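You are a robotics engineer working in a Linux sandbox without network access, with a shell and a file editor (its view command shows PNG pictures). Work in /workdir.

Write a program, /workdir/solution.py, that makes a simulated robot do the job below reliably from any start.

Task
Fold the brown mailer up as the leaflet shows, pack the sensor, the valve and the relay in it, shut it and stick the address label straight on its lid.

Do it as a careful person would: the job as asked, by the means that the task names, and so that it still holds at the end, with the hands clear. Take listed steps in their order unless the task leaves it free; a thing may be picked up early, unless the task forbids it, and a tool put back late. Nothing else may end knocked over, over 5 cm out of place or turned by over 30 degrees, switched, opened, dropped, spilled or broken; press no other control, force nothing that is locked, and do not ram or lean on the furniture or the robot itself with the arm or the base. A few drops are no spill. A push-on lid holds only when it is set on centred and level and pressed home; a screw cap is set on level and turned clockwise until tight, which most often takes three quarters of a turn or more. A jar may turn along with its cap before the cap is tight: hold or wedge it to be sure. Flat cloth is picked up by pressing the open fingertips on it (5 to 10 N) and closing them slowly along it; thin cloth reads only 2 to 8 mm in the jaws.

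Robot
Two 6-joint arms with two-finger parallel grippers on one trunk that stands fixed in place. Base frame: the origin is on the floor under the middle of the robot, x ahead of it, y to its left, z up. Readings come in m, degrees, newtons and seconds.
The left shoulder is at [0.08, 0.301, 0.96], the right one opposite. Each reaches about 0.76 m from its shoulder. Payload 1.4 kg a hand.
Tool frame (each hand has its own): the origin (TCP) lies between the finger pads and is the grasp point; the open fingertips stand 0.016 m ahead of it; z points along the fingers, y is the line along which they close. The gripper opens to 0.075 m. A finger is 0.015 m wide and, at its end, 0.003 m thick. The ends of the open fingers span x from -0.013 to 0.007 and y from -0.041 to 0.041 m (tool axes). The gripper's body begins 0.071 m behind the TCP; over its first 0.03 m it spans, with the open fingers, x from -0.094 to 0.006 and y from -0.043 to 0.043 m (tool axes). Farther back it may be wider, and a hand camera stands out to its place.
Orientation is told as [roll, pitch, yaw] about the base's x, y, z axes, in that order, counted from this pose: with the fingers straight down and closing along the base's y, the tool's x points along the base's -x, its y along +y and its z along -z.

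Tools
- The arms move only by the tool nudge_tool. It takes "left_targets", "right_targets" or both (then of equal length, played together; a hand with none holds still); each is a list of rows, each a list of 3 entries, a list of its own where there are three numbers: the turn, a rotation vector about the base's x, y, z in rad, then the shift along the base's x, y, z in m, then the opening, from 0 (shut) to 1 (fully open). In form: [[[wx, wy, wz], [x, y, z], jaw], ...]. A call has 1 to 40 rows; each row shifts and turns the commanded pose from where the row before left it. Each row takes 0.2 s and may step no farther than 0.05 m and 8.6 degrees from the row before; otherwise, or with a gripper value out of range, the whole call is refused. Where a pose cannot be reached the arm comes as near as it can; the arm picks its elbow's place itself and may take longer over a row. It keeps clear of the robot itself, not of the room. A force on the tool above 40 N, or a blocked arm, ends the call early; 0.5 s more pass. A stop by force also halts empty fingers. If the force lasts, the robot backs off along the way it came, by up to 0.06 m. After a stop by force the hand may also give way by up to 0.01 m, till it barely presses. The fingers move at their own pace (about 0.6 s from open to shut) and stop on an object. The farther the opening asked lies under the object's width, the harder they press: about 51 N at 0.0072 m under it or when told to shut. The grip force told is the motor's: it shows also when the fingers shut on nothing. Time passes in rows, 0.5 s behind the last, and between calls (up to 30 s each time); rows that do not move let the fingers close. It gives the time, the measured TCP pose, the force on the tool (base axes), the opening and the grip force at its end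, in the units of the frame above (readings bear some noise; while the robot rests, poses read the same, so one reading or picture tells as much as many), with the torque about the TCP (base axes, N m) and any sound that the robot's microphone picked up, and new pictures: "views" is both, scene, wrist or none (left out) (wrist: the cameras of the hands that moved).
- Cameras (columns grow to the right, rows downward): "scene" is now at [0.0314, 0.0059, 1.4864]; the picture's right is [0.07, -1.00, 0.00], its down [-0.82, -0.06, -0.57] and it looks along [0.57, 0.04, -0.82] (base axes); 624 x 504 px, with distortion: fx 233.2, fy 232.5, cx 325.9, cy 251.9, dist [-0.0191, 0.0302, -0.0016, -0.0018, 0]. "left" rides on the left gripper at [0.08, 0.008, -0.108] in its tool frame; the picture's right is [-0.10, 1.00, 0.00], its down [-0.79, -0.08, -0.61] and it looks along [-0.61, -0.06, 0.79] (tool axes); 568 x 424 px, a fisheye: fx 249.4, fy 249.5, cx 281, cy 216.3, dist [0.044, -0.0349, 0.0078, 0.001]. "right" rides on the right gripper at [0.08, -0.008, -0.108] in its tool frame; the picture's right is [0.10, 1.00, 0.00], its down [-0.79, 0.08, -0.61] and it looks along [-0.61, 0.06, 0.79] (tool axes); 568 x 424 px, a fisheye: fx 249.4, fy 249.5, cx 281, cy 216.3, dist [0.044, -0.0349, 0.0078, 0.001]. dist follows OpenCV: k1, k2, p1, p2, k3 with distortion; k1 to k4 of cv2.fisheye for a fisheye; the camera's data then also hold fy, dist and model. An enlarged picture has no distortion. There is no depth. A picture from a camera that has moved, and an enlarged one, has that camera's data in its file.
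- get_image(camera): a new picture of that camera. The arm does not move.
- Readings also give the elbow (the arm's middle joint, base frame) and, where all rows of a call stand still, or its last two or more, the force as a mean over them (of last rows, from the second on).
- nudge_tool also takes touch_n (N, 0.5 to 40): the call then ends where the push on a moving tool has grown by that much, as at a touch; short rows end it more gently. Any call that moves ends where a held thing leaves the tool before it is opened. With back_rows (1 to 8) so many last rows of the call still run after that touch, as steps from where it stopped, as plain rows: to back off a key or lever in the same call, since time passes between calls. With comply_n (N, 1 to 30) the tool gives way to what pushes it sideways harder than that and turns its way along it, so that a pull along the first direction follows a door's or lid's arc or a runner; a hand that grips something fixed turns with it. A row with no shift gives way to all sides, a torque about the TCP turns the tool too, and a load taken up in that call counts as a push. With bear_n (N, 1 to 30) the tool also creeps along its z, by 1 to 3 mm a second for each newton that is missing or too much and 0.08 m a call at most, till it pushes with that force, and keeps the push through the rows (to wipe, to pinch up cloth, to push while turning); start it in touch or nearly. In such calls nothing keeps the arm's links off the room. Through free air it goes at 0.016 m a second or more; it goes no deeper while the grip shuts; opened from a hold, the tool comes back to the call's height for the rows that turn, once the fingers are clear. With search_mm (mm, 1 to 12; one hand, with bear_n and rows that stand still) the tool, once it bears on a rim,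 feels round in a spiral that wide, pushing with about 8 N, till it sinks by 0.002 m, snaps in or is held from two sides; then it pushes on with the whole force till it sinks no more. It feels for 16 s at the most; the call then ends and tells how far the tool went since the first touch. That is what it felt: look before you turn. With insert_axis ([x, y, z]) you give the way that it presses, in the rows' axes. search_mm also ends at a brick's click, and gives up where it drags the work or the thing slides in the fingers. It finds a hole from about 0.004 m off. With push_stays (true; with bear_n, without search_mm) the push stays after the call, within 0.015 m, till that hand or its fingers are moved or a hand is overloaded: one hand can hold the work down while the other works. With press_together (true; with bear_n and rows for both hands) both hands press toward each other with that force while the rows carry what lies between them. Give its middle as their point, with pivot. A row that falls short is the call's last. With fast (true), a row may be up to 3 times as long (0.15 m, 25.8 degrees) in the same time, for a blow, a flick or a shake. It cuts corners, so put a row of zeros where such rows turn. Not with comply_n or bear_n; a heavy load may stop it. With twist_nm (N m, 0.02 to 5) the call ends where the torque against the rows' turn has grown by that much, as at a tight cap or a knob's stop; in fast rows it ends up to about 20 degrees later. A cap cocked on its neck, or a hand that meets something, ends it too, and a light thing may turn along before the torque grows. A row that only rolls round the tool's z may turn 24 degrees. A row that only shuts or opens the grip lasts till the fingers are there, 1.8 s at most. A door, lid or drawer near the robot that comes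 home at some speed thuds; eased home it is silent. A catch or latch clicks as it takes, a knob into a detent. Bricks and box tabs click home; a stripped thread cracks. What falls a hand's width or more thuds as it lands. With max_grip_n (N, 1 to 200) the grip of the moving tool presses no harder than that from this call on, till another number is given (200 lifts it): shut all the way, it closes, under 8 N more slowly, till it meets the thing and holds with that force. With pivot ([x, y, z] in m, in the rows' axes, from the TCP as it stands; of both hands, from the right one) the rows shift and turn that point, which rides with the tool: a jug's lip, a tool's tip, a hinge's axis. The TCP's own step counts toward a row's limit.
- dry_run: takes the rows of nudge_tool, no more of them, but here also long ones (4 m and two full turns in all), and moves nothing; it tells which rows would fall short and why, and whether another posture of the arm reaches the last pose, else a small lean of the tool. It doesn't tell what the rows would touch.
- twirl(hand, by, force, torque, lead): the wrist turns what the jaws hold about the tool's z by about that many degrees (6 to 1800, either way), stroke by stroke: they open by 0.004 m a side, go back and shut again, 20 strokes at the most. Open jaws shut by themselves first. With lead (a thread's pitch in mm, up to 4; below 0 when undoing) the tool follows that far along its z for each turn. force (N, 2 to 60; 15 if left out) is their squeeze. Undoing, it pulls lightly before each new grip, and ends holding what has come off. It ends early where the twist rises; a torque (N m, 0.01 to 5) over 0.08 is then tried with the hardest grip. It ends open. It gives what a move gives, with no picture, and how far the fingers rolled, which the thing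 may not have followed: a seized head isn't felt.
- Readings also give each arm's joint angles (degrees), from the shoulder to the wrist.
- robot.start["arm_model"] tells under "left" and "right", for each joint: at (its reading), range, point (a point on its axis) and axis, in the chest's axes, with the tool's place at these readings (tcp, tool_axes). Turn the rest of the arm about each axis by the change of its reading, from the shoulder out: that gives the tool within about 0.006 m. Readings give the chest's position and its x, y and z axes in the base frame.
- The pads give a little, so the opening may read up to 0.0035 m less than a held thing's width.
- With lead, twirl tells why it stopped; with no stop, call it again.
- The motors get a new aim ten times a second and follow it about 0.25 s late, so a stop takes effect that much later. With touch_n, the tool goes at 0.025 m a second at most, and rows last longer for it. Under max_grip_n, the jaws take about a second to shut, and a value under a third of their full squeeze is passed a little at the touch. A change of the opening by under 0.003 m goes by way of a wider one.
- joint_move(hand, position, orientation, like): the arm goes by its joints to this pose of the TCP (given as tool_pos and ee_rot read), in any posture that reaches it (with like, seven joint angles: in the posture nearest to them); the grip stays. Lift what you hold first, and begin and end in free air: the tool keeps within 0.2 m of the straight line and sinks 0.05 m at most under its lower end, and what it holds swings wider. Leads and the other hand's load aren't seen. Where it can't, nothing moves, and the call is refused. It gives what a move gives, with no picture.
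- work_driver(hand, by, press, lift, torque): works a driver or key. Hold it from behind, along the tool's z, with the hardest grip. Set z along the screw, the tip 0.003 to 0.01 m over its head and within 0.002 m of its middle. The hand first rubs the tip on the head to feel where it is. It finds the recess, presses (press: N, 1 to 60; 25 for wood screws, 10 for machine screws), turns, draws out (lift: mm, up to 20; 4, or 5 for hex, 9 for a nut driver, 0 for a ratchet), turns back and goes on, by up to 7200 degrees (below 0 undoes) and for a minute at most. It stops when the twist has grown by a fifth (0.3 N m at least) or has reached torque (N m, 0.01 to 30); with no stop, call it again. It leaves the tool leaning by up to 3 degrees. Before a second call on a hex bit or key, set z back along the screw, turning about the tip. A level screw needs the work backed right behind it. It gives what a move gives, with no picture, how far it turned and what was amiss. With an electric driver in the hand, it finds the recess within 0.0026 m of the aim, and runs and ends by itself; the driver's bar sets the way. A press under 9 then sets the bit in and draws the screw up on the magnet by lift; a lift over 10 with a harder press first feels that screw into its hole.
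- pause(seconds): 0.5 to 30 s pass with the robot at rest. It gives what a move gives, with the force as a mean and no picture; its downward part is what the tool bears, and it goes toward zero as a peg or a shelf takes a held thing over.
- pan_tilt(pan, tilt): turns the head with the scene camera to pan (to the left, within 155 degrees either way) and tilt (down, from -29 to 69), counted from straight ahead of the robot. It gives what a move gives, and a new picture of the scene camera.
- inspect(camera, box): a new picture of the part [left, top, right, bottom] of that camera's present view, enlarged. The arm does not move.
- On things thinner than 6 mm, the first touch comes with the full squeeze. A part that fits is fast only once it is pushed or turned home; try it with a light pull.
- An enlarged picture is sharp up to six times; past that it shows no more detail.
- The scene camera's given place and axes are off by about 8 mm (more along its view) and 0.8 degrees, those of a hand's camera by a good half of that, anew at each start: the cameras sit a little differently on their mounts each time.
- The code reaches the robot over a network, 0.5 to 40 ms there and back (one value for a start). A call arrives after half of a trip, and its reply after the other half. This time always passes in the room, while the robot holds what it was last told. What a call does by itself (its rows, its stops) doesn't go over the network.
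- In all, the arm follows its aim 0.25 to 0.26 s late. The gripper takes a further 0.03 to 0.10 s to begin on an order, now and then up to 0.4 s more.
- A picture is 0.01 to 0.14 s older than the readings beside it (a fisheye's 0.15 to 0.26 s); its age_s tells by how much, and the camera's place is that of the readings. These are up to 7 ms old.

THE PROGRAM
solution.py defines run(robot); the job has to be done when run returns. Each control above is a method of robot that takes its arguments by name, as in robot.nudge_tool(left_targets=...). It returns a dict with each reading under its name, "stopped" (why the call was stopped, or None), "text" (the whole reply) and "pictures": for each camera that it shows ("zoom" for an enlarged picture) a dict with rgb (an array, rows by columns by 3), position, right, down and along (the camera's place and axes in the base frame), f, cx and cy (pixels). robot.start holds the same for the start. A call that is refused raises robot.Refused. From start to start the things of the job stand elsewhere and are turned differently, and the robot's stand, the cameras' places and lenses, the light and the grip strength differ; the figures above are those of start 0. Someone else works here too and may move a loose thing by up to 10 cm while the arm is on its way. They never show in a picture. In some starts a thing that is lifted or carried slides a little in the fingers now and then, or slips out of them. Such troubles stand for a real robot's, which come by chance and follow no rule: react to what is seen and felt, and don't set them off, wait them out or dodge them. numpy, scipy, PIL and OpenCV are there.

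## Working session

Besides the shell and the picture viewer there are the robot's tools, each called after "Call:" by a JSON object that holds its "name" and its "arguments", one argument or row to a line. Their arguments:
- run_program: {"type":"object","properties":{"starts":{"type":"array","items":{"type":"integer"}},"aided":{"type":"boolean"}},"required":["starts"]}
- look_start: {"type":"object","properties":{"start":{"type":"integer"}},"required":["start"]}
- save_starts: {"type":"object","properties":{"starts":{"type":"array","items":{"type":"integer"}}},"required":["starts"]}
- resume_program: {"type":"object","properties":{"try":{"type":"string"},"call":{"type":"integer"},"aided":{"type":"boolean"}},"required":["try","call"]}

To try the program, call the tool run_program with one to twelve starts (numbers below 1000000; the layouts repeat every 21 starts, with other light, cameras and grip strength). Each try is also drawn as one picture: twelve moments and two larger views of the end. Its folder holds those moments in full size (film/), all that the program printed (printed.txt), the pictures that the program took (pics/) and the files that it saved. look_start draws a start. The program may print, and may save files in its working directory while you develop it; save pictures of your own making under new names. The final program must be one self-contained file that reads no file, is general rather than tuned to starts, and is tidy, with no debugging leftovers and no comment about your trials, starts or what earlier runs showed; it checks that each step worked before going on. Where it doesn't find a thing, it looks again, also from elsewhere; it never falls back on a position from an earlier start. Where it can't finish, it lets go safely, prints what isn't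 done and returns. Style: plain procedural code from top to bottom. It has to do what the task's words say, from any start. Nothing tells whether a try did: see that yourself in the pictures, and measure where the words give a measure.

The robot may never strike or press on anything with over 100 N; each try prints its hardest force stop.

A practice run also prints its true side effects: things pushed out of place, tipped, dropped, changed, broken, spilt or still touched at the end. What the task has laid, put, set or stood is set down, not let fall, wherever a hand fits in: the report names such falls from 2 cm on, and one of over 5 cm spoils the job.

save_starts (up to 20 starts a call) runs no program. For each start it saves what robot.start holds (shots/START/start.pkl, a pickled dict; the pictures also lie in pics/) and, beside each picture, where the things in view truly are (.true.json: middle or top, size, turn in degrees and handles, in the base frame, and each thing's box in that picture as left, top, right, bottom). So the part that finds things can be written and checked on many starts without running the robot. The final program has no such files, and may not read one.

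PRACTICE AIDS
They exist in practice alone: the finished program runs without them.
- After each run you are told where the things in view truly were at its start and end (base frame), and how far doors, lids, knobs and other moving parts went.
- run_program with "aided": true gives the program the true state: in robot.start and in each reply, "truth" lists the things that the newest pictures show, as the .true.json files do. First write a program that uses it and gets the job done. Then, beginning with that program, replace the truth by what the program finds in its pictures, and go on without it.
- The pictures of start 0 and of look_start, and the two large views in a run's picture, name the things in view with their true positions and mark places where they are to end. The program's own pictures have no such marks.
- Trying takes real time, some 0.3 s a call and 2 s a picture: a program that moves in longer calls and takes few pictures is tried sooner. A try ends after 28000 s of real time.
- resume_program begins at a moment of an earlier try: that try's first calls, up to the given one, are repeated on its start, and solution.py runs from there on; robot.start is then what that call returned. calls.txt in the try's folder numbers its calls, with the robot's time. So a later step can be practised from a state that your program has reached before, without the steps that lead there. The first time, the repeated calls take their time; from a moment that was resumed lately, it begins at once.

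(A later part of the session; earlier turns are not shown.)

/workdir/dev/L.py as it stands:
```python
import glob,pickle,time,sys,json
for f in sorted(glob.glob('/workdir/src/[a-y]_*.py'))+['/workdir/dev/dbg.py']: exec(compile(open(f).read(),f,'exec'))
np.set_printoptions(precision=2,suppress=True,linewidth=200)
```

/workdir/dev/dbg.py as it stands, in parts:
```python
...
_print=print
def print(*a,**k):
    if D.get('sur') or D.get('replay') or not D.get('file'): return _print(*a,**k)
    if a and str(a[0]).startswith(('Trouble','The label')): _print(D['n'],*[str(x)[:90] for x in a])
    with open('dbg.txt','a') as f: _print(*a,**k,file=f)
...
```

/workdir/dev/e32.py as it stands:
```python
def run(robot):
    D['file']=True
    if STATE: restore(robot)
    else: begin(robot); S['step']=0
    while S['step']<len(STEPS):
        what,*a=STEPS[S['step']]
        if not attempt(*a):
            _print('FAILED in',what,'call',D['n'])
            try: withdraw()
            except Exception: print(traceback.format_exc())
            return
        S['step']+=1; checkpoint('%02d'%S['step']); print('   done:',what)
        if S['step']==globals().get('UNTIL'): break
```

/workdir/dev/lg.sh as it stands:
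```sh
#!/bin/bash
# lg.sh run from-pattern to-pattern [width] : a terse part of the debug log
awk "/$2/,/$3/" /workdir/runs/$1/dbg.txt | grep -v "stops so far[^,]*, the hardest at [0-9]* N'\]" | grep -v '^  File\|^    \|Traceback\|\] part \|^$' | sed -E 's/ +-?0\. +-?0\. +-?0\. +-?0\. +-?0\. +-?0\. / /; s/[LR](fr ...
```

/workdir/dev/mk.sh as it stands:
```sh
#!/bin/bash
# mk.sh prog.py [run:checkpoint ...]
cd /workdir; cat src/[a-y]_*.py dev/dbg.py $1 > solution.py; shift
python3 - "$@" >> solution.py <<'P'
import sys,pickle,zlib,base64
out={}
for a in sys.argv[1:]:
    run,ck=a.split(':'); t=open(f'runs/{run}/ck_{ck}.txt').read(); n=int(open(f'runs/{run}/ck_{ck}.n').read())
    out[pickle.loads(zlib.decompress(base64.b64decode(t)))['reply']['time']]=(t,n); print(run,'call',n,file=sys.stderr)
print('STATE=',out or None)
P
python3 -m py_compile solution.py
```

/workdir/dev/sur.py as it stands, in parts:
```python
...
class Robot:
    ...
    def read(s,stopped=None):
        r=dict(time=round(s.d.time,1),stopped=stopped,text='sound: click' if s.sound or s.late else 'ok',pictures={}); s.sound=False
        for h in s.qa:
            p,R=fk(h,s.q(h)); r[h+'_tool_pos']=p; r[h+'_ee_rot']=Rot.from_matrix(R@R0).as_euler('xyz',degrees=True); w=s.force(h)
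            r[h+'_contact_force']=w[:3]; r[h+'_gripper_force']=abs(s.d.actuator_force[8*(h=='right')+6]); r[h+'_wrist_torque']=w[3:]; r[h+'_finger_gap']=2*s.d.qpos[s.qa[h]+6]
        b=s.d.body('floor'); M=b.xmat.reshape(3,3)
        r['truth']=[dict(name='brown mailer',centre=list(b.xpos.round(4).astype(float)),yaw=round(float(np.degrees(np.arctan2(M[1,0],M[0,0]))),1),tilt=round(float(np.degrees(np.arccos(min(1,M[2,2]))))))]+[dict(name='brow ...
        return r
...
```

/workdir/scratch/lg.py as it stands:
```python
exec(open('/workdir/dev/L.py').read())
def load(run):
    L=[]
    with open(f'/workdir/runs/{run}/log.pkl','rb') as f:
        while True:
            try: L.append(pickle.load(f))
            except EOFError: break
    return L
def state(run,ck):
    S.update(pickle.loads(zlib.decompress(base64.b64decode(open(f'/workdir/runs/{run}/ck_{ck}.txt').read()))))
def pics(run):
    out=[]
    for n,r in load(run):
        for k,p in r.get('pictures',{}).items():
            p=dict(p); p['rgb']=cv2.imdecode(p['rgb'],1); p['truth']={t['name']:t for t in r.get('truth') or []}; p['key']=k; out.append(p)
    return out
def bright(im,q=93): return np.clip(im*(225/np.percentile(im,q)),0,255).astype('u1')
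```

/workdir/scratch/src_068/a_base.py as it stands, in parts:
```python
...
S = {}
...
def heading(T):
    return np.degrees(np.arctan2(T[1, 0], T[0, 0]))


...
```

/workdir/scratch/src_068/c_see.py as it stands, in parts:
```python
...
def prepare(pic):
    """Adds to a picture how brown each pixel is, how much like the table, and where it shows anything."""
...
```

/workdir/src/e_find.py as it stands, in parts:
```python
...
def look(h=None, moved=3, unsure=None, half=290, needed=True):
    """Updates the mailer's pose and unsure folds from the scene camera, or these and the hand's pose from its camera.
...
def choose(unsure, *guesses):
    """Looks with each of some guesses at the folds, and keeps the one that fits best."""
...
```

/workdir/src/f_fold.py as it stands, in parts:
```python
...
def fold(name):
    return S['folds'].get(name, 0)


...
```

```bash
cd /workdir; cat > scratch/t.py <<'E'
__name__='x'
exec(open('/workdir/scratch/lg.py').read())
import time
def test(run,ck,n,f):
    L=load(run); state(run,ck)
    p=dict(L[n-1][1]['pictures']['zoom']); p['rgb']=cv2.imdecode(p['rgb'],1); p=prepare(p)
    globals()['enlarged']=lambda *a:p
    globals()['debug']=lambda *a,**k:_print('   ',*a)
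    S['picture']=p
    t=time.time(); f(); print(run,{k:round(v) for k,v in S['folds'].items() if k in('floor','back','lid','tuck','front','wingL','wingR')},S['box'][:2,3],heading(S['box']),round(time.time()-t,1))
test('068_start31','04',105,see_front_wall)
lids=lambda:choose(dict(lid=10, tuck=10), *[dict(lid=lid + 90 - fold('back'), tuck=tuck) for lid, tuck in ((18, 55), (52, 55), (90, 85))])
test('068_start5','19',402,lids)
test('068_start39','19',398,lids)
test('068_start0','19',364,lids)
def wings(): S['folds']['wingR']=95; look(moved=10,unsure=dict(lid=4,wingL=12,wingR=12))
test('068_start33','17',350,wings)
test('068_start39','17',338,wings)
test('068_start0','17',int(open('runs/068_start0/ck_18.n').read()),wings)
test('068_start23','17',int(open('runs/068_start23/ck_18.n').read()),wings)
test('068_start35','17',int(open('runs/068_start35/ck_18.n').read()),wings)
E
python3 scratch/t.py; dev/lg.sh 068_start27 'CHECKPOINT 08' 'XXX' 130 | grep -n "look\|Trouble"
```

```text
    edge front 0.01 86.0
    look  [-0.06  0.01 -0.01] {'front': 86, 'front_earL': -39, 'front_earR': -39} 0.7
    look  [0.23 0.17 0.03] {'front': 0, 'front_earL': 2, 'front_earR': 1} 0.91
068_start31 {'front': 0} [428.13   0.75] -88.91614075906763 0.7
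    look  [-23.89 -39.74  -9.61] {'lid': 15, 'tuck': 54} 0.72
    look  [-20.88 -28.02  -9.81] {'lid': 75, 'tuck': 55} 0.42
    look  [-21.29 -29.4   -9.77] {'lid': 93, 'tuck': 71} 0.44
068_start5 {'front': 91, 'back': 87, 'lid': 15, 'wingL': 93, 'wingR': 93, 'tuck': 54} [351.5   11.61] -100.51739811401637 1.6
    look  [-0.34 -0.12 -0.04] {'lid': 35, 'tuck': 53} 0.83
    look  [-0.3  -0.08 -0.09] {'lid': 52, 'tuck': 55} 0.85
    look  [-0.3   0.14 -0.09] {'lid': 90, 'tuck': 83} 0.85
068_start39 {'front': 91, 'back': 88, 'lid': 90, 'wingL': 93, 'wingR': 93, 'tuck': 83} [399.24 -18.62] -85.5873071751091 0.7
    look  [-0.22  0.38 -0.02] {'lid': 33, 'tuck': 53} 0.74
    look  [-0.19  0.33  0.02] {'lid': 50, 'tuck': 55} 0.57
    look  [-0.19  0.27 -0.03] {'lid': 90, 'tuck': 84} 0.61
068_start0 {'front': 87, 'back': 89, 'lid': 33, 'wingL': 93, 'wingR': 92, 'tuck': 53} [391.67   7.12] -85.83859462169822 1.2
    look  [ 0.5  -8.29  0.34] {'lid': 0, 'wingL': 76, 'wingR': 93} 0.75
068_start33 {'front': 90, 'back': 84, 'lid': 0, 'wingL': 76, 'wingR': 93} [397.42 -26.52] -84.37647396266172 0.3
    look  [ 2.07 -6.31 -0.52] {'lid': 0, 'wingL': 93, 'wingR': 93} 0.7
068_start39 {'front': 91, 'back': 84, 'lid': 0, 'wingL': 93, 'wingR': 93} [411.81 -24.94] -89.39411150850891 0.3
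    look  [ 2.13 -8.03 -0.96] {'lid': 0, 'wingL': 93, 'wingR': 92} 0.75
068_start0 {'front': 87, 'back': 84, 'lid': 0, 'wingL': 93, 'wingR': 92} [402.39   0.93] -88.79408137759638 0.3
    look  [ 0.47  2.24 -0.14] {'lid': 1, 'wingL': 91, 'wingR': 94} 0.72
068_start23 {'front': 96, 'lid': 1, 'back': 84, 'wingL': 91, 'wingR': 94} [421.03   7.91] -92.79251807221743 0.3
    look  [ 0.65 -5.42  0.23] {'lid': 1, 'wingL': 92, 'wingR': 93} 0.7
068_start35 {'front': 91, 'back': 83, 'lid': 1, 'wingL': 92, 'wingR': 93} [407.06 -27.4 ] -91.74062880485772 0.3
4:[259] look [1.4 1. 0.2] {'back': 51} 0.92 | front=86 Louter=43 back=51 box[-1. 7. 1.] y0 t0
6:[266] look [1.2 7.7 4.3] {'back': 66} 0.86 | front=86 Louter=43 back=66 box[-1. 14. 1.] y5 t0
9:Trouble: the fingers have missed the ear
13:[277] look [-7.9 14.7 -1.6] {'back': -10} 0.43 | Linner=1 Lwalltop=4 Louter=42 box[-12. -3. 24.] y-1 t23
14:[283] look [ 2.7 17.4 -0.3] {'lid': 0} 0.42 | Linner=1 Lwalltop=4 Louter=42 box[-3. -1. 24.] y-0 t22
15:[289] look [ 2.4 17. -0.6] {'lid': 0} 0.42 | Linner=1 Lwalltop=4 Louter=42 box[-3. -2. 24.] y-0 t22
16:[295] look [ 1.3 16.8 -0.5] {'lid': 1} 0.41 | Linner=1 Lwalltop=4 Louter=41 box[-1. -1. 23.] y-0 t22
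19:Trouble: the fingers have missed the ear
25:Trouble: a move ended short: stopped in row 2 (right hand): the arm was blocked; 
```

```bash
cd /workdir; python3 - <<'E'
s=open('/workdir/scratch/t.py').read().split("test('068_start31'")[0]
exec(s)
def f():
    S['folds']['back']=26; choose(dict(floor=8, back=15), dict(floor=0), dict(floor=22, back=22))
test('068_start27','08',277,f)
E
dev/mk.sh dev/e32.py
```

```text
    look  [-5.06 -4.74  3.12] {'floor': 23, 'back': 22} 0.82
    look  [-5.09 -4.76  3.11] {'floor': 23, 'back': 22} 0.82
068_start27 {'front': 91, 'back': 22, 'floor': 23} [376.19  -5.86] -73.2146021455859 0.5
```

Call:
{"name": "run_program", "arguments": {
  "starts": [5,29,23,35,39,33,31,27,32,42,46,55],
  "aided": true
}}

```text
start 5: the program ran to its end; ended at 853 s after 479 calls; force stops 0; side effects: parcel label is still touched; picture: runs/069_start5/film.png
truly, at the start (base frame, m): brown mailer middle [0.375, -0.156, 0.741], turned -58.0 degrees; sensor middle [0.358, 0.171, 0.748], turned 119.0 degrees; brown mailer inside top [0.378, -0.154, 0.743], turned -58.0 degrees; valve middle [0.507, 0.277, 0.749], turned -22.0 degrees; relay middle [0.504, 0.167, 0.75], turned 134.0 degrees; address label middle [0.546, -0.409, 0.815], turned -54.0 degrees; brown mailer front wall middle [0.297, -0.204, 0.741], turned to 0.0 degrees (shut 90.0, open 0.0); brown mailer right front ear middle [0.36, -0.302, 0.741], turned to -0.0 degrees (shut 90.0, open 0.0); brown mailer right outer wall middle [0.441, -0.263, 0.741], turned to -0.0 degrees (shut 90.0, open 0.0); brown mailer left front ear middle [0.237, -0.105, 0.741], turned to -0.0 degrees (shut 90.0, open 0.0); brown mailer back wall middle [0.452, -0.107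, 0.741], turned to -0.0 degrees (shut 90.0, open 0.0); brown mailer left outer wall middle [0.308, -0.049, 0.741], turned to -0.0 degrees (shut 90.0, open 0.0); brown mailer right wall top middle [0.46, -0.293, 0.741], turned to 0.0 degrees (shut 90.0, open 0.0); brown mailer right back ear middle [0.513, -0.207, 0.741], turned to 0.0 degrees (shut 90.0, open 0.0); brown mailer left wall top middle [0.289, -0.019, 0.741], turned to 0.0 degrees (shut 90.0, open 0.0); brown mailer right inner wall middle [0.479, -0.323, 0.741], turned to 0.0 degrees (shut 90.0, open 0.0)
truly, at the end (base frame, m): brown mailer middle [0.396, -0.021, 0.741], turned -90.0 degrees; address label middle [0.28, -0.431, 0.909], turned 0.0 degrees; brown mailer right wall top middle [0.396, -0.111, 0.807], turned to 87.8 degrees (shut 90.0, open 0.0); label feeder middle [0.576, -0.387, 0.777], turned -54.0 degrees; brown mailer right outer wall middle [0.396, -0.114, 0.774], turned to 89.5 degrees (shut 90.0, open 0.0); brown mailer right inner wall middle [0.396, -0.107, 0.775], turned to 91.6 degrees (shut 90.0, open 0.0); brown mailer left wall top middle [0.395, 0.069, 0.807], turned to 87.1 degrees (shut 90.0, open 0.0); brown mailer left outer wall middle [0.395, 0.073, 0.774], turned to 89.5 degrees (shut 90.0, open 0.0); brown mailer left inner wall middle [0.395, 0.066, 0.775], turned to 92.3 degrees (shut 90.0, open 0.0); brown mailer left lid wing middle [0.404, 0.061, 0.78], turned to 91.4 degrees (shut 90.0, open 0.0); brown mailer left back ear middle [0.431, 0.07, 0.775], turned to 89.5 degrees (shut 90.0, open 0.0); brown mailer front wall middle [0.336, -0.021, 0.774], turned to 87.9 degrees (shut 90.0, open 0.0); brown mailer tuck flap middle [0.343, -0.021, 0.773], turned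 to 81.3 degrees (shut 90.0, open 0.0); brown mailer lid middle [0.404, -0.021, 0.804], turned to 97.6 degrees (shut 90.0, open 0.0)
truly, parts that move: brown mailer front wall turns from 90 (shut) to 0 (open) degrees: 0 at the start, 0 to 161.6 on the way, 87.9 at the end; brown mailer right front ear turns from 90 (shut) to 0 (open) degrees: -0 at the start, -78.5 to 172 on the way, 89.5 at the end; brown mailer right outer wall turns from 90 (shut) to 0 (open) degrees: -0 at the start, -0 to 90.4 on the way, 89.5 at the end; brown mailer left front ear turns from 90 (shut) to 0 (open) degrees: -0 at the start, -78.5 to 172 on the way, 89.5 at the end; brown mailer back wall turns from 90 (shut) to 0 (open) degrees: -0 at the start, -0.8 to 91.1 on the way, 84.7 at the end; brown mailer left outer wall turns from 90 (shut) to 0 (open) degrees: -0 at the start, -0 to 90.4 on the way, 89.5 at the end; brown mailer right wall top turns from 90 (shut) to 0 (open) degrees: 0 at the start, 0 to 90.3 on the way, 87.8 at the end; brown mailer right back ear turns from 90 (shut) to 0 (open) degrees: 0 at the start, 0 to 172 on the way, 89.6 at the end
431 Trouble: the label has stayed on the feeder
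454 Trouble: the label is not to be seen
477 Trouble: the label is not to be seen
FAILED in taking the label call 477

start 29: the program ran to its end; ended at 886 s after 462 calls; force stops 0; side effects: none; picture: runs/069_start29/film.png
truly, at the start (base frame, m): brown mailer middle [0.453, -0.067, 0.741], turned -68.0 degrees; sensor middle [0.482, 0.248, 0.748], turned 136.0 degrees; brown mailer inside top [0.457, -0.065, 0.743], turned -68.0 degrees; valve middle [0.578, 0.277, 0.749], turned -152.0 degrees; relay middle [0.592, 0.194, 0.75], turned 34.0 degrees; address label middle [0.413, -0.461, 0.815], turned -59.0 degrees; brown mailer front wall middle [0.369, -0.101, 0.741], turned to 0.0 degrees (shut 90.0, open 0.0); brown mailer right front ear middle [0.414, -0.208, 0.741], turned to -0.0 degrees (shut 90.0, open 0.0); brown mailer left front ear middle [0.326, 0.007, 0.741], turned to -0.0 degrees (shut 90.0, open 0.0); brown mailer right outer wall middle [0.501, -0.183, 0.741], turned to -0.0 degrees (shut 90.0, open 0.0); brown mailer left outer wall middle [0.406, 0.05, 0.741], turned to -0.0 degrees (shut 90.0, open 0.0); brown mailer right wall top middle [0.514, -0.217, 0.741], turned to 0.0 degrees (shut 90.0, open 0.0); brown mailer left wall top middle [0.392, 0.083, 0.741], turned to 0.0 degrees (shut 90.0, open 0.0); brown mailer right inner wall middle [0.528, -0.249, 0.741], turned to 0.0 degrees (shut 90.0, open 0.0); brown mailer back wall middle [0.538, -0.032, 0.741], turned to -0.0 degrees (shut 90.0, open 0.0); brown mailer left inner wall middle [0.379, 0.116, 0.741], turned to 0.0 degrees (shut 90.0, open 0.0)
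truly, at the end (base frame, m): brown mailer middle [0.399, -0.015, 0.741], turned -94.0 degrees; address label middle [0.399, -0.039, 0.805], turned -93.0 degrees; label feeder middle [0.445, -0.442, 0.777], turned -59.0 degrees; brown mailer right wall top middle [0.393, -0.105, 0.807], turned to 88.4 degrees (shut 90.0, open 0.0); brown mailer right front ear middle [0.359, -0.102, 0.774], turned to 89.5 degrees (shut 90.0, open 0.0); brown mailer right outer wall middle [0.392, -0.108, 0.774], turned to 89.5 degrees (shut 90.0, open 0.0); brown mailer right inner wall middle [0.393, -0.101, 0.775], turned to 91.0 degrees (shut 90.0, open 0.0); brown mailer right lid wing middle [0.402, -0.097, 0.78], turned to 91.5 degrees (shut 90.0, open 0.0); brown mailer right back ear middle [0.428, -0.108, 0.775], turned to 89.5 degrees (shut 90.0, open 0.0); brown mailer left wall top middle [0.406, 0.075, 0.807], turned to 87.5 degrees (shut 90.0, open 0.0); brown mailer left front ear middle [0.373, 0.078, 0.774], turned to 89.5 degrees (shut 90.0, open 0.0); brown mailer left outer wall middle [0.407, 0.078, 0.774], turned to 89.5 degrees (shut 90.0, open 0.0); brown mailer left inner wall middle [0.406, 0.071, 0.775], turned to 91.9 degrees (shut 90.0, open 0.0); brown mailer left lid wing middle [0.414, 0.065, 0.78], turned to 91.7 degrees (shut 90.0, open 0.0); brown mailer left back ear middle [0.442, 0.072, 0.775], turned to 89.5 degrees (shut 90.0, open 0.0); brown mailer front wall middle [0.339, -0.01, 0.774], turned to 87.9 degrees (shut 90.0, open 0.0)
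truly, parts that move: brown mailer front wall turns from 90 (shut) to 0 (open) degrees: 0 at the start, 0 to 161.6 on the way, 87.9 at the end; brown mailer right front ear turns from 90 (shut) to 0 (open) degrees: -0 at the start, -78.6 to 172 on the way, 89.5 at the end; brown mailer left front ear turns from 90 (shut) to 0 (open) degrees: -0 at the start, -78.6 to 172 on the way, 89.5 at the end; brown mailer right outer wall turns from 90 (shut) to 0 (open) degrees: -0 at the start, -0 to 90.4 on the way, 89.5 at the end; brown mailer left outer wall turns from 90 (shut) to 0 (open) degrees: -0 at the start, -0 to 90.4 on the way, 89.5 at the end; brown mailer right wall top turns from 90 (shut) to 0 (open) degrees: 0 at the start, 0 to 90.3 on the way, 88.4 at the end; brown mailer left wall top turns from 90 (shut) to 0 (open) degrees: 0 at the start, 0 to 98.6 on the way, 87.5 at the end; brown mailer right inner wall turns from 90 (shut) to 0 (open) degrees: 0 at the start, 0 to 107.2 on the way, 91 at the end
462 The label lies 6 mm and 1.7 degrees off its place.

start 23: the program ran to its end; ended at 1015 s after 542 calls; force stops 2, the hardest at 40 N; side effects: none; picture: runs/069_start23/film.png
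truly, at the start (base frame, m): brown mailer middle [0.354, 0.08, 0.741], turned -106.0 degrees; sensor middle [0.54, 0.234, 0.748], turned 23.0 degrees; brown mailer inside top [0.358, 0.079, 0.743], turned -106.0 degrees; valve middle [0.318, 0.438, 0.749], turned -50.0 degrees; relay middle [0.483, 0.371, 0.75], turned -16.0 degrees; address label middle [0.435, -0.265, 0.815], turned -116.0 degrees; label feeder middle [0.469, -0.281, 0.777], turned -116.0 degrees; brown mailer left front ear middle [0.3, 0.217, 0.741], turned to -0.0 degrees (shut 90.0, open 0.0); brown mailer left wall top middle [0.399, 0.236, 0.741], turned to 0.0 degrees (shut 90.0, open 0.0); brown mailer left outer wall middle [0.389, 0.201, 0.741], turned to -0.0 degrees (shut 90.0, open 0.0); brown mailer left inner wall middle [0.409, 0.27, 0.741], turned to 0.0 degrees (shut 90.0, open 0.0); brown mailer front wall middle [0.267, 0.105, 0.741], turned to 0.0 degrees (shut 90.0, open 0.0); brown mailer left back ear middle [0.473, 0.167, 0.741], turned to 0.0 degrees (shut 90.0, open 0.0); brown mailer right inner wall middle [0.3, -0.109, 0.741], turned to 0.0 degrees (shut 90.0, open 0.0); brown mailer back wall middle [0.442, 0.055, 0.741], turned to -0.0 degrees (shut 90.0, open 0.0); brown mailer right wall top middle [0.31, -0.075, 0.741], turned to 0.0 degrees (shut 90.0, open 0.0)
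truly, at the end (base frame, m): brown mailer middle [0.404, 0.017, 0.741], turned -90.0 degrees; address label middle [0.404, 0.0, 0.805], turned -90.0 degrees; label feeder middle [0.469, -0.281, 0.777], turned -116.0 degrees; brown mailer left wall top middle [0.403, 0.107, 0.807], turned to 87.2 degrees (shut 90.0, open 0.0); brown mailer left front ear middle [0.367, 0.107, 0.775], turned to 89.5 degrees (shut 90.0, open 0.0); brown mailer left outer wall middle [0.403, 0.11, 0.774], turned to 89.5 degrees (shut 90.0, open 0.0); brown mailer left inner wall middle [0.403, 0.103, 0.775], turned to 92.2 degrees (shut 90.0, open 0.0); brown mailer left lid wing middle [0.411, 0.098, 0.78], turned to 91.7 degrees (shut 90.0, open 0.0); brown mailer right wall top middle [0.404, -0.074, 0.807], turned to 88.7 degrees (shut 90.0, open 0.0); brown mailer right front ear middle [0.368, -0.074, 0.775], turned to 89.5 degrees (shut 90.0, open 0.0); brown mailer left back ear middle [0.439, 0.107, 0.775], turned to 89.5 degrees (shut 90.0, open 0.0); brown mailer right outer wall middle [0.404, -0.077, 0.774], turned to 89.5 degrees (shut 90.0, open 0.0); brown mailer right inner wall middle [0.404, -0.07, 0.775], turned to 90.7 degrees (shut 90.0, open 0.0); brown mailer right lid wing middle [0.413, -0.065, 0.78], turned to 91.2 degrees (shut 90.0, open 0.0); brown mailer right back ear middle [0.44, -0.073, 0.775], turned to 89.5 degrees (shut 90.0, open 0.0); brown mailer front wall middle [0.341, 0.016, 0.774], turned to 84.3 degrees (shut 90.0, open 0.0)
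truly, parts that move: brown mailer left front ear turns from 90 (shut) to 0 (open) degrees: -0 at the start, -78.5 to 172 on the way, 89.5 at the end; brown mailer left wall top turns from 90 (shut) to 0 (open) degrees: 0 at the start, 0 to 90 on the way, 87.2 at the end; brown mailer left outer wall turns from 90 (shut) to 0 (open) degrees: -0 at the start, -0 to 90.5 on the way, 89.5 at the end; brown mailer left inner wall turns from 90 (shut) to 0 (open) degrees: 0 at the start, 0 to 111.6 on the way, 92.2 at the end; brown mailer front wall turns from 90 (shut) to 0 (open) degrees: 0 at the start, 0 to 161.6 on the way, 84.3 at the end; brown mailer left back ear turns from 90 (shut) to 0 (open) degrees: 0 at the start, 0 to 172 on the way, 89.5 at the end; brown mailer right inner wall turns from 90 (shut) to 0 (open) degrees: 0 at the start, 0 to 112 on the way, 90.7 at the end; brown mailer back wall turns from 90 (shut) to 0 (open) degrees: -0 at the start, -1.8 to 91.2 on the way, 84.2 at the end
157 Trouble: a back ear does not stay up
196 Trouble: the edge of a flap slips off the finger
542 The label lies 6 mm and 0.7 degrees off its place.

start 35: the program ran to its end; ended at 613 s after 319 calls; force stops 2, the hardest at 40 N; side effects: none; picture: runs/069_start35/film.png
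truly, at the start (base frame, m): brown mailer middle [0.447, -0.108, 0.741], turned 44.0 degrees; sensor middle [0.609, 0.274, 0.748], turned 51.0 degrees; brown mailer inside top [0.444, -0.105, 0.743], turned 44.0 degrees; valve middle [0.401, 0.317, 0.749], turned -56.0 degrees; relay middle [0.31, 0.216, 0.75], turned 101.0 degrees; address label middle [0.462, -0.415, 0.815], turned -70.0 degrees; brown mailer left outer wall middle [0.356, -0.195, 0.741], turned to -0.0 degrees (shut 90.0, open 0.0); brown mailer left wall top middle [0.33, -0.22, 0.741], turned to 0.0 degrees (shut 90.0, open 0.0); brown mailer left back ear middle [0.3, -0.123, 0.741], turned to 0.0 degrees (shut 90.0, open 0.0); brown mailer left inner wall middle [0.304, -0.244, 0.741], turned to 0.0 degrees (shut 90.0, open 0.0); brown mailer left front ear middle [0.425, -0.253, 0.741], turned to -0.0 degrees (shut 90.0, open 0.0); brown mailer right lid wing middle [0.397, 0.097, 0.741], turned to 0.0 degrees (shut 90.0, open 0.0); brown mailer tuck flap middle [0.261, 0.085, 0.741], turned to -0.0 degrees (shut 90.0, open 0.0); brown mailer back wall middle [0.383, -0.042, 0.741], turned to -0.0 degrees (shut 90.0, open 0.0); brown mailer front wall middle [0.51, -0.174, 0.741], turned to 0.0 degrees (shut 90.0, open 0.0); brown mailer left lid wing middle [0.244, -0.05, 0.741], turned to 0.0 degrees (shut 90.0, open 0.0)
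truly, at the end (base frame, m): brown mailer middle [0.387, -0.014, 0.741], turned -90.0 degrees; sensor middle [0.609, 0.274, 0.748], turned 51.0 degrees; brown mailer inside top [0.391, -0.014, 0.743], turned -90.0 degrees; valve middle [0.523, 0.325, 0.749], turned -2.0 degrees; relay middle [0.428, 0.357, 0.75], turned 180.0 degrees; address label middle [0.462, -0.415, 0.815], turned -70.0 degrees; label feeder middle [0.497, -0.402, 0.777], turned -70.0 degrees; brown mailer right inner wall middle [0.387, -0.211, 0.742], turned to 0.0 degrees (shut 90.0, open 0.0); brown mailer right wall top middle [0.387, -0.176, 0.742], turned to 0.1 degrees (shut 90.0, open 0.0); brown mailer left wall top middle [0.388, 0.121, 0.795], turned to 37.6 degrees (shut 90.0, open 0.0); brown mailer left inner wall middle [0.388, 0.091, 0.81], turned to 70.3 degrees (shut 90.0, open 0.0); brown mailer right front ear middle [0.35, -0.104, 0.776], turned to 90.7 degrees (shut 90.0, open 0.0); brown mailer right outer wall middle [0.387, -0.14, 0.742], turned to 0.5 degrees (shut 90.0, open 0.0); brown mailer left outer wall middle [0.388, 0.1, 0.767], turned to 50.6 degrees (shut 90.0, open 0.0); brown mailer left front ear middle [0.351, 0.077, 0.776], turned to 88.5 degrees (shut 90.0, open 0.0); brown mailer right back ear middle [0.454, -0.103, 0.781], turned to 92.1 degrees (shut 90.0, open 0.0)
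truly, parts that move: brown mailer left outer wall turns from 90 (shut) to 0 (open) degrees: -0 at the start, -0 to 90.7 on the way, 50.6 at the end; brown mailer left wall top turns from 90 (shut) to 0 (open) degrees: 0 at the start, 0 to 71.3 on the way, 37.6 at the end; brown mailer left back ear turns from 90 (shut) to 0 (open) degrees: 0 at the start, 0 to 172 on the way, 89.1 at the end; brown mailer left inner wall turns from 90 (shut) to 0 (open) degrees: 0 at the start, 0 to 123.8 on the way, 70.3 at the end; brown mailer left front ear turns from 90 (shut) to 0 (open) degrees: -0 at the start, -78.8 to 172 on the way, 88.5 at the end; brown mailer right lid wing turns from 90 (shut) to 0 (open) degrees: 0 at the start, 0 to 0.5 on the way, 0.4 at the end; brown mailer tuck flap turns from 90 (shut) to 0 (open) degrees: -0 at the start, -0 to 0.4 on the way, 0.4 at the end; brown mailer back wall turns from 90 (shut) to 0 (open) degrees: -0 at the start, -0.3 to 84.3 on the way, 83.5 at the end
190 Trouble: the edge of a flap slips off the finger
305 Trouble: a side wall does not stay down
311 Trouble: a side wall does not stay down
317 Trouble: a side wall does not stay down
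FAILED in the first side wall call 317

start 39: the program ran to its end; ended at 848 s after 432 calls; force stops 0; side effects: none; picture: runs/069_start39/film.png
truly, at the start (base frame, m): brown mailer middle [0.328, 0.038, 0.741], turned -60.0 degrees; sensor middle [0.407, 0.38, 0.748], turned 40.0 degrees; brown mailer inside top [0.332, 0.04, 0.743], turned -60.0 degrees; valve middle [0.319, 0.337, 0.749], turned -57.0 degrees; relay middle [0.505, 0.307, 0.75], turned -98.0 degrees; address label middle [0.465, -0.396, 0.815], turned -53.0 degrees; brown mailer front wall middle [0.249, -0.008, 0.741], turned to 0.0 degrees (shut 90.0, open 0.0); brown mailer right front ear middle [0.308, -0.108, 0.741], turned to -0.0 degrees (shut 90.0, open 0.0); brown mailer left front ear middle [0.192, 0.094, 0.741], turned to -0.0 degrees (shut 90.0, open 0.0); brown mailer right outer wall middle [0.391, -0.072, 0.741], turned to -0.0 degrees (shut 90.0, open 0.0); brown mailer left outer wall middle [0.266, 0.147, 0.741], turned to -0.0 degrees (shut 90.0, open 0.0); brown mailer back wall middle [0.408, 0.083, 0.741], turned to -0.0 degrees (shut 90.0, open 0.0); brown mailer right wall top middle [0.409, -0.103, 0.741], turned to 0.0 degrees (shut 90.0, open 0.0); brown mailer left inner wall middle [0.23, 0.209, 0.741], turned to 0.0 degrees (shut 90.0, open 0.0); brown mailer left wall top middle [0.248, 0.178, 0.741], turned to -0.0 degrees (shut 90.0, open 0.0); brown mailer left back ear middle [0.349, 0.183, 0.741], turned to 0.0 degrees (shut 90.0, open 0.0)
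truly, at the end (base frame, m): brown mailer middle [0.389, -0.03, 0.741], turned -86.0 degrees; address label middle [0.389, -0.037, 0.806], turned -85.0 degrees; label feeder middle [0.495, -0.373, 0.777], turned -53.0 degrees; brown mailer right wall top middle [0.395, -0.12, 0.807], turned to 88.4 degrees (shut 90.0, open 0.0); brown mailer right front ear middle [0.359, -0.123, 0.775], turned to 89.5 degrees (shut 90.0, open 0.0); brown mailer right outer wall middle [0.395, -0.124, 0.774], turned to 89.5 degrees (shut 90.0, open 0.0); brown mailer right inner wall middle [0.395, -0.117, 0.775], turned to 91.0 degrees (shut 90.0, open 0.0); brown mailer left wall top middle [0.382, 0.06, 0.807], turned to 87.5 degrees (shut 90.0, open 0.0); brown mailer right lid wing middle [0.399, -0.111, 0.78], turned to 91.9 degrees (shut 90.0, open 0.0); brown mailer left front ear middle [0.346, 0.057, 0.775], turned to 89.5 degrees (shut 90.0, open 0.0); brown mailer left outer wall middle [0.382, 0.063, 0.774], turned to 89.5 degrees (shut 90.0, open 0.0); brown mailer right back ear middle [0.429, -0.118, 0.774], turned to 89.5 degrees (shut 90.0, open 0.0); brown mailer left inner wall middle [0.382, 0.056, 0.775], turned to 91.8 degrees (shut 90.0, open 0.0); brown mailer left lid wing middle [0.388, 0.052, 0.78], turned to 89.2 degrees (shut 90.0, open 0.0); brown mailer left back ear middle [0.416, 0.062, 0.774], turned to 89.5 degrees (shut 90.0, open 0.0); brown mailer front wall middle [0.327, -0.035, 0.774], turned to 84.3 degrees (shut 90.0, open 0.0)
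truly, parts that move: brown mailer front wall turns from 90 (shut) to 0 (open) degrees: 0 at the start, 0 to 161.6 on the way, 84.3 at the end; brown mailer right front ear turns from 90 (shut) to 0 (open) degrees: -0 at the start, -78.5 to 172 on the way, 89.5 at the end; brown mailer left front ear turns from 90 (shut) to 0 (open) degrees: -0 at the start, -78.5 to 172 on the way, 89.5 at the end; brown mailer right outer wall turns from 90 (shut) to 0 (open) degrees: -0 at the start, -0 to 90.4 on the way, 89.5 at the end; brown mailer left outer wall turns from 90 (shut) to 0 (open) degrees: -0 at the start, -0 to 90.4 on the way, 89.5 at the end; brown mailer back wall turns from 90 (shut) to 0 (open) degrees: -0 at the start, -0.2 to 91.2 on the way, 87.4 at the end; brown mailer right wall top turns from 90 (shut) to 0 (open) degrees: 0 at the start, 0 to 90.9 on the way, 88.4 at the end; brown mailer left inner wall turns from 90 (shut) to 0 (open) degrees: 0 at the start, 0 to 103.5 on the way, 91.8 at the end
432 The label lies 12 mm and 0.9 degrees off its place.

start 33: the program ran to its end; ended at 925 s after 490 calls; force stops 0; side effects: none; picture: runs/069_start33/film.png
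truly, at the start (base frame, m): brown mailer middle [0.434, -0.038, 0.741], turned -122.0 degrees; sensor middle [0.343, 0.166, 0.748], turned 138.0 degrees; brown mailer inside top [0.438, -0.04, 0.743], turned -122.0 degrees; valve middle [0.352, 0.286, 0.749], turned 103.0 degrees; relay middle [0.612, 0.298, 0.75], turned 16.0 degrees; address label middle [0.389, -0.476, 0.815], turned -60.0 degrees; brown mailer right front ear middle [0.296, -0.089, 0.741], turned to -0.0 degrees (shut 90.0, open 0.0); brown mailer right wall top middle [0.349, -0.175, 0.741], turned to 0.0 degrees (shut 90.0, open 0.0); brown mailer right outer wall middle [0.368, -0.145, 0.741], turned to -0.0 degrees (shut 90.0, open 0.0); brown mailer right inner wall middle [0.33, -0.205, 0.741], turned to 0.0 degrees (shut 90.0, open 0.0); brown mailer front wall middle [0.357, 0.01, 0.741], turned to 0.0 degrees (shut 90.0, open 0.0); brown mailer right back ear middle [0.449, -0.184, 0.741], turned to 0.0 degrees (shut 90.0, open 0.0); brown mailer left front ear middle [0.419, 0.108, 0.741], turned to -0.0 degrees (shut 90.0, open 0.0); brown mailer back wall middle [0.512, -0.086, 0.741], turned to -0.0 degrees (shut 90.0, open 0.0); brown mailer right lid wing middle [0.533, -0.224, 0.741], turned to 0.0 degrees (shut 90.0, open 0.0); brown mailer left outer wall middle [0.501, 0.069, 0.741], turned to -0.0 degrees (shut 90.0, open 0.0)
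truly, at the end (base frame, m): brown mailer middle [0.393, -0.024, 0.741], turned -86.0 degrees; address label middle [0.407, -0.041, 0.806], turned -86.0 degrees; label feeder middle [0.422, -0.458, 0.777], turned -60.0 degrees; brown mailer right wall top middle [0.4, -0.114, 0.807], turned to 88.7 degrees (shut 90.0, open 0.0); brown mailer right front ear middle [0.364, -0.117, 0.775], turned to 89.5 degrees (shut 90.0, open 0.0); brown mailer right outer wall middle [0.4, -0.118, 0.774], turned to 89.5 degrees (shut 90.0, open 0.0); brown mailer left wall top middle [0.386, 0.066, 0.807], turned to 87.7 degrees (shut 90.0, open 0.0); brown mailer right inner wall middle [0.399, -0.11, 0.775], turned to 90.6 degrees (shut 90.0, open 0.0); brown mailer left front ear middle [0.35, 0.063, 0.775], turned to 89.5 degrees (shut 90.0, open 0.0); brown mailer right lid wing middle [0.408, -0.104, 0.78], turned to 93.1 degrees (shut 90.0, open 0.0); brown mailer left outer wall middle [0.386, 0.069, 0.774], turned to 89.5 degrees (shut 90.0, open 0.0); brown mailer right back ear middle [0.436, -0.111, 0.775], turned to 89.5 degrees (shut 90.0, open 0.0); brown mailer left inner wall middle [0.386, 0.062, 0.775], turned to 91.6 degrees (shut 90.0, open 0.0); brown mailer left lid wing middle [0.395, 0.058, 0.78], turned to 89.3 degrees (shut 90.0, open 0.0); brown mailer left back ear middle [0.422, 0.068, 0.775], turned to 89.5 degrees (shut 90.0, open 0.0); brown mailer front wall middle [0.331, -0.029, 0.774], turned to 84.3 degrees (shut 90.0, open 0.0)
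truly, parts that move: brown mailer right front ear turns from 90 (shut) to 0 (open) degrees: -0 at the start, -78.6 to 172 on the way, 89.5 at the end; brown mailer right wall top turns from 90 (shut) to 0 (open) degrees: 0 at the start, 0 to 89.6 on the way, 88.7 at the end; brown mailer right outer wall turns from 90 (shut) to 0 (open) degrees: -0 at the start, -0 to 90.5 on the way, 89.5 at the end; brown mailer right inner wall turns from 90 (shut) to 0 (open) degrees: 0 at the start, 0 to 113.7 on the way, 90.6 at the end; brown mailer front wall turns from 90 (shut) to 0 (open) degrees: 0 at the start, 0 to 161.5 on the way, 84.3 at the end; brown mailer right back ear turns from 90 (shut) to 0 (open) degrees: 0 at the start, 0 to 172 on the way, 89.5 at the end; brown mailer left front ear turns from 90 (shut) to 0 (open) degrees: -0 at the start, -78.6 to 172 on the way, 89.5 at the end; brown mailer back wall turns from 90 (shut) to 0 (open) degrees: -0 at the start, -0.1 to 91.2 on the way, 84.2 at the end
412 Trouble: the lid does not stay shut
490 The label lies 6 mm and 0.3 degrees off its place.

start 31: the program ran to its end; ended at 276 s after 130 calls; force stops 0; side effects: none; picture: runs/069_start31/film.png
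truly, at the start (base frame, m): brown mailer middle [0.495, 0.05, 0.741], turned 144.0 degrees; sensor middle [0.477, 0.463, 0.748], turned -39.0 degrees; brown mailer inside top [0.493, 0.046, 0.743], turned 144.0 degrees; valve middle [0.413, 0.331, 0.749], turned 20.0 degrees; relay middle [0.593, 0.321, 0.75], turned 124.0 degrees; address label middle [0.558, -0.38, 0.815], turned -82.0 degrees; brown mailer right lid wing middle [0.302, -0.036, 0.741], turned to -0.0 degrees (shut 90.0, open 0.0); brown mailer right inner wall middle [0.335, 0.165, 0.741], turned to -0.0 degrees (shut 90.0, open 0.0); brown mailer right back ear middle [0.348, 0.045, 0.741], turned to -0.0 degrees (shut 90.0, open 0.0); brown mailer right wall top middle [0.364, 0.144, 0.741], turned to -0.0 degrees (shut 90.0, open 0.0); brown mailer lid middle [0.389, -0.098, 0.741], turned to -0.0 degrees (shut 90.0, open 0.0); brown mailer tuck flap middle [0.338, -0.167, 0.741], turned to -0.0 degrees (shut 90.0, open 0.0); brown mailer right outer wall middle [0.393, 0.123, 0.741], turned to -0.0 degrees (shut 90.0, open 0.0); brown mailer right front ear middle [0.454, 0.191, 0.741], turned to -0.0 degrees (shut 90.0, open 0.0); brown mailer back wall middle [0.441, -0.025, 0.741], turned to -0.0 degrees (shut 90.0, open 0.0); brown mailer left lid wing middle [0.474, -0.16, 0.741], turned to 0.0 degrees (shut 90.0, open 0.0)
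truly, at the end (base frame, m): brown mailer middle [0.419, 0.004, 0.742], turned -90.0 degrees; sensor middle [0.477, 0.463, 0.748], turned -39.0 degrees; brown mailer inside top [0.423, 0.004, 0.743], turned -90.0 degrees; valve middle [0.413, 0.331, 0.749], turned 20.0 degrees; relay middle [0.593, 0.321, 0.75], turned 124.0 degrees; address label middle [0.558, -0.38, 0.815], turned -82.0 degrees; brown mailer right inner wall middle [0.417, -0.194, 0.742], turned to -0.0 degrees (shut 90.0, open 0.0); brown mailer left inner wall middle [0.42, 0.201, 0.742], turned to 0.0 degrees (shut 90.0, open 0.0); brown mailer right wall top middle [0.417, -0.158, 0.742], turned to 0.1 degrees (shut 90.0, open 0.0); brown mailer left wall top middle [0.42, 0.165, 0.742], turned to 0.1 degrees (shut 90.0, open 0.0); brown mailer right front ear middle [0.327, -0.112, 0.742], turned to 1.2 degrees (shut 90.0, open 0.0); brown mailer left front ear middle [0.329, 0.121, 0.742], turned to 0.6 degrees (shut 90.0, open 0.0); label feeder middle [0.595, -0.375, 0.777], turned -82.0 degrees; brown mailer right outer wall middle [0.418, -0.122, 0.742], turned to 0.2 degrees (shut 90.0, open 0.0); brown mailer left outer wall middle [0.42, 0.13, 0.742], turned to 0.2 degrees (shut 90.0, open 0.0); brown mailer right back ear middle [0.508, -0.113, 0.742], turned to 0.3 degrees (shut 90.0, open 0.0)
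truly, parts that move: brown mailer right lid wing turns from 90 (shut) to 0 (open) degrees: -0 at the start, -0 to 0.3 on the way, 0.3 at the end; brown mailer right inner wall turns from 90 (shut) to 0 (open) degrees: -0 at the start, -0 to -0 on the way, -0 at the end; brown mailer right back ear turns from 90 (shut) to 0 (open) degrees: -0 at the start, -0 to 0.3 on the way, 0.3 at the end; brown mailer right wall top turns from 90 (shut) to 0 (open) degrees: -0 at the start, -0.1 to 0.1 on the way, 0.1 at the end; brown mailer lid turns from 90 (shut) to 0 (open) degrees: -0 at the start, -0.4 to 0.1 on the way, -0.4 at the end; brown mailer tuck flap turns from 90 (shut) to 0 (open) degrees: -0 at the start, -0 to 0.2 on the way, 0.2 at the end; brown mailer right outer wall turns from 90 (shut) to 0 (open) degrees: -0 at the start, -0 to 5 on the way, 0.2 at the end; brown mailer right front ear turns from 90 (shut) to 0 (open) degrees: -0 at the start, -0 to 1.3 on the way, 1.2 at the end
89 Trouble: the front wall does not stay off the table
101 Trouble: the front wall does not stay off the table
128 Trouble: the finger has missed the front wall
FAILED in the front wall call 128

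start 27: the program ran to its end; ended at 969 s after 505 calls; force stops 0; side effects: none; picture: runs/069_start27/film.png
truly, at the start (base frame, m): brown mailer middle [0.448, -0.119, 0.741], turned 51.0 degrees; sensor middle [0.36, 0.202, 0.748], turned 98.0 degrees; brown mailer inside top [0.445, -0.116, 0.743], turned 51.0 degrees; valve middle [0.519, 0.158, 0.749], turned 111.0 degrees; relay middle [0.578, 0.236, 0.75], turned -174.0 degrees; address label middle [0.571, -0.378, 0.815], turned -83.0 degrees; brown mailer left back ear middle [0.305, -0.152, 0.741], turned to 0.0 degrees (shut 90.0, open 0.0); brown mailer left outer wall middle [0.368, -0.216, 0.741], turned to -0.0 degrees (shut 90.0, open 0.0); brown mailer left lid wing middle [0.24, -0.086, 0.741], turned to 0.0 degrees (shut 90.0, open 0.0); brown mailer left wall top middle [0.345, -0.244, 0.741], turned to 0.0 degrees (shut 90.0, open 0.0); brown mailer left inner wall middle [0.323, -0.271, 0.741], turned to 0.0 degrees (shut 90.0, open 0.0); brown mailer back wall middle [0.377, -0.061, 0.741], turned to -0.0 degrees (shut 90.0, open 0.0); brown mailer lid middle [0.307, -0.004, 0.741], turned to -0.0 degrees (shut 90.0, open 0.0); brown mailer left front ear middle [0.444, -0.266, 0.741], turned to -0.0 degrees (shut 90.0, open 0.0); brown mailer tuck flap middle [0.241, 0.051, 0.741], turned to -0.0 degrees (shut 90.0, open 0.0); brown mailer front wall middle [0.519, -0.177, 0.741], turned to 0.0 degrees (shut 90.0, open 0.0)
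truly, at the end (base frame, m): brown mailer middle [0.404, -0.011, 0.741], turned -94.0 degrees; address label middle [0.402, -0.032, 0.806], turned -96.0 degrees; brown mailer right wall top middle [0.398, -0.101, 0.807], turned to 85.9 degrees (shut 90.0, open 0.0); brown mailer right front ear middle [0.363, -0.098, 0.774], turned to 89.5 degrees (shut 90.0, open 0.0); brown mailer right outer wall middle [0.397, -0.104, 0.774], turned to 89.5 degrees (shut 90.0, open 0.0); brown mailer right inner wall middle [0.398, -0.097, 0.775], turned to 93.4 degrees (shut 90.0, open 0.0); brown mailer right lid wing middle [0.405, -0.093, 0.78], turned to 90.5 degrees (shut 90.0, open 0.0); brown mailer right back ear middle [0.433, -0.103, 0.775], turned to 89.5 degrees (shut 90.0, open 0.0); label feeder middle [0.608, -0.373, 0.777], turned -83.0 degrees; brown mailer left wall top middle [0.41, 0.079, 0.807], turned to 87.3 degrees (shut 90.0, open 0.0); brown mailer left front ear middle [0.376, 0.081, 0.774], turned to 89.5 degrees (shut 90.0, open 0.0); brown mailer left outer wall middle [0.411, 0.082, 0.774], turned to 89.5 degrees (shut 90.0, open 0.0); brown mailer left inner wall middle [0.41, 0.075, 0.775], turned to 92.0 degrees (shut 90.0, open 0.0); brown mailer left lid wing middle [0.417, 0.07, 0.78], turned to 91.0 degrees (shut 90.0, open 0.0); brown mailer left back ear middle [0.445, 0.076, 0.775], turned to 89.5 degrees (shut 90.0, open 0.0); brown mailer lid middle [0.41, -0.011, 0.804], turned to 96.6 degrees (shut 90.0, open 0.0)
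truly, parts that move: brown mailer left back ear turns from 90 (shut) to 0 (open) degrees: 0 at the start, 0 to 172 on the way, 89.5 at the end; brown mailer left outer wall turns from 90 (shut) to 0 (open) degrees: -0 at the start, -0 to 90.4 on the way, 89.5 at the end; brown mailer left lid wing turns from 90 (shut) to 0 (open) degrees: 0 at the start, 0 to 172 on the way, 91 at the end; brown mailer left wall top turns from 90 (shut) to 0 (open) degrees: 0 at the start, 0 to 98.5 on the way, 87.3 at the end; brown mailer left inner wall turns from 90 (shut) to 0 (open) degrees: 0 at the start, 0 to 109.3 on the way, 92 at the end; brown mailer back wall turns from 90 (shut) to 0 (open) degrees: -0 at the start, -1.1 to 91.1 on the way, 85.7 at the end; brown mailer lid turns from 90 (shut) to 0 (open) degrees: -0 at the start, -23.6 to 96.6 on the way, 96.6 at the end; brown mailer left front ear turns from 90 (shut) to 0 (open) degrees: -0 at the start, -78.8 to 172 on the way, 89.5 at the end
505 The label lies 5 mm and 1.7 degrees off its place.

start 32: the program ran to its end; ended at 860 s after 452 calls; force stops 0; side effects: none; picture: runs/069_start32/film.png
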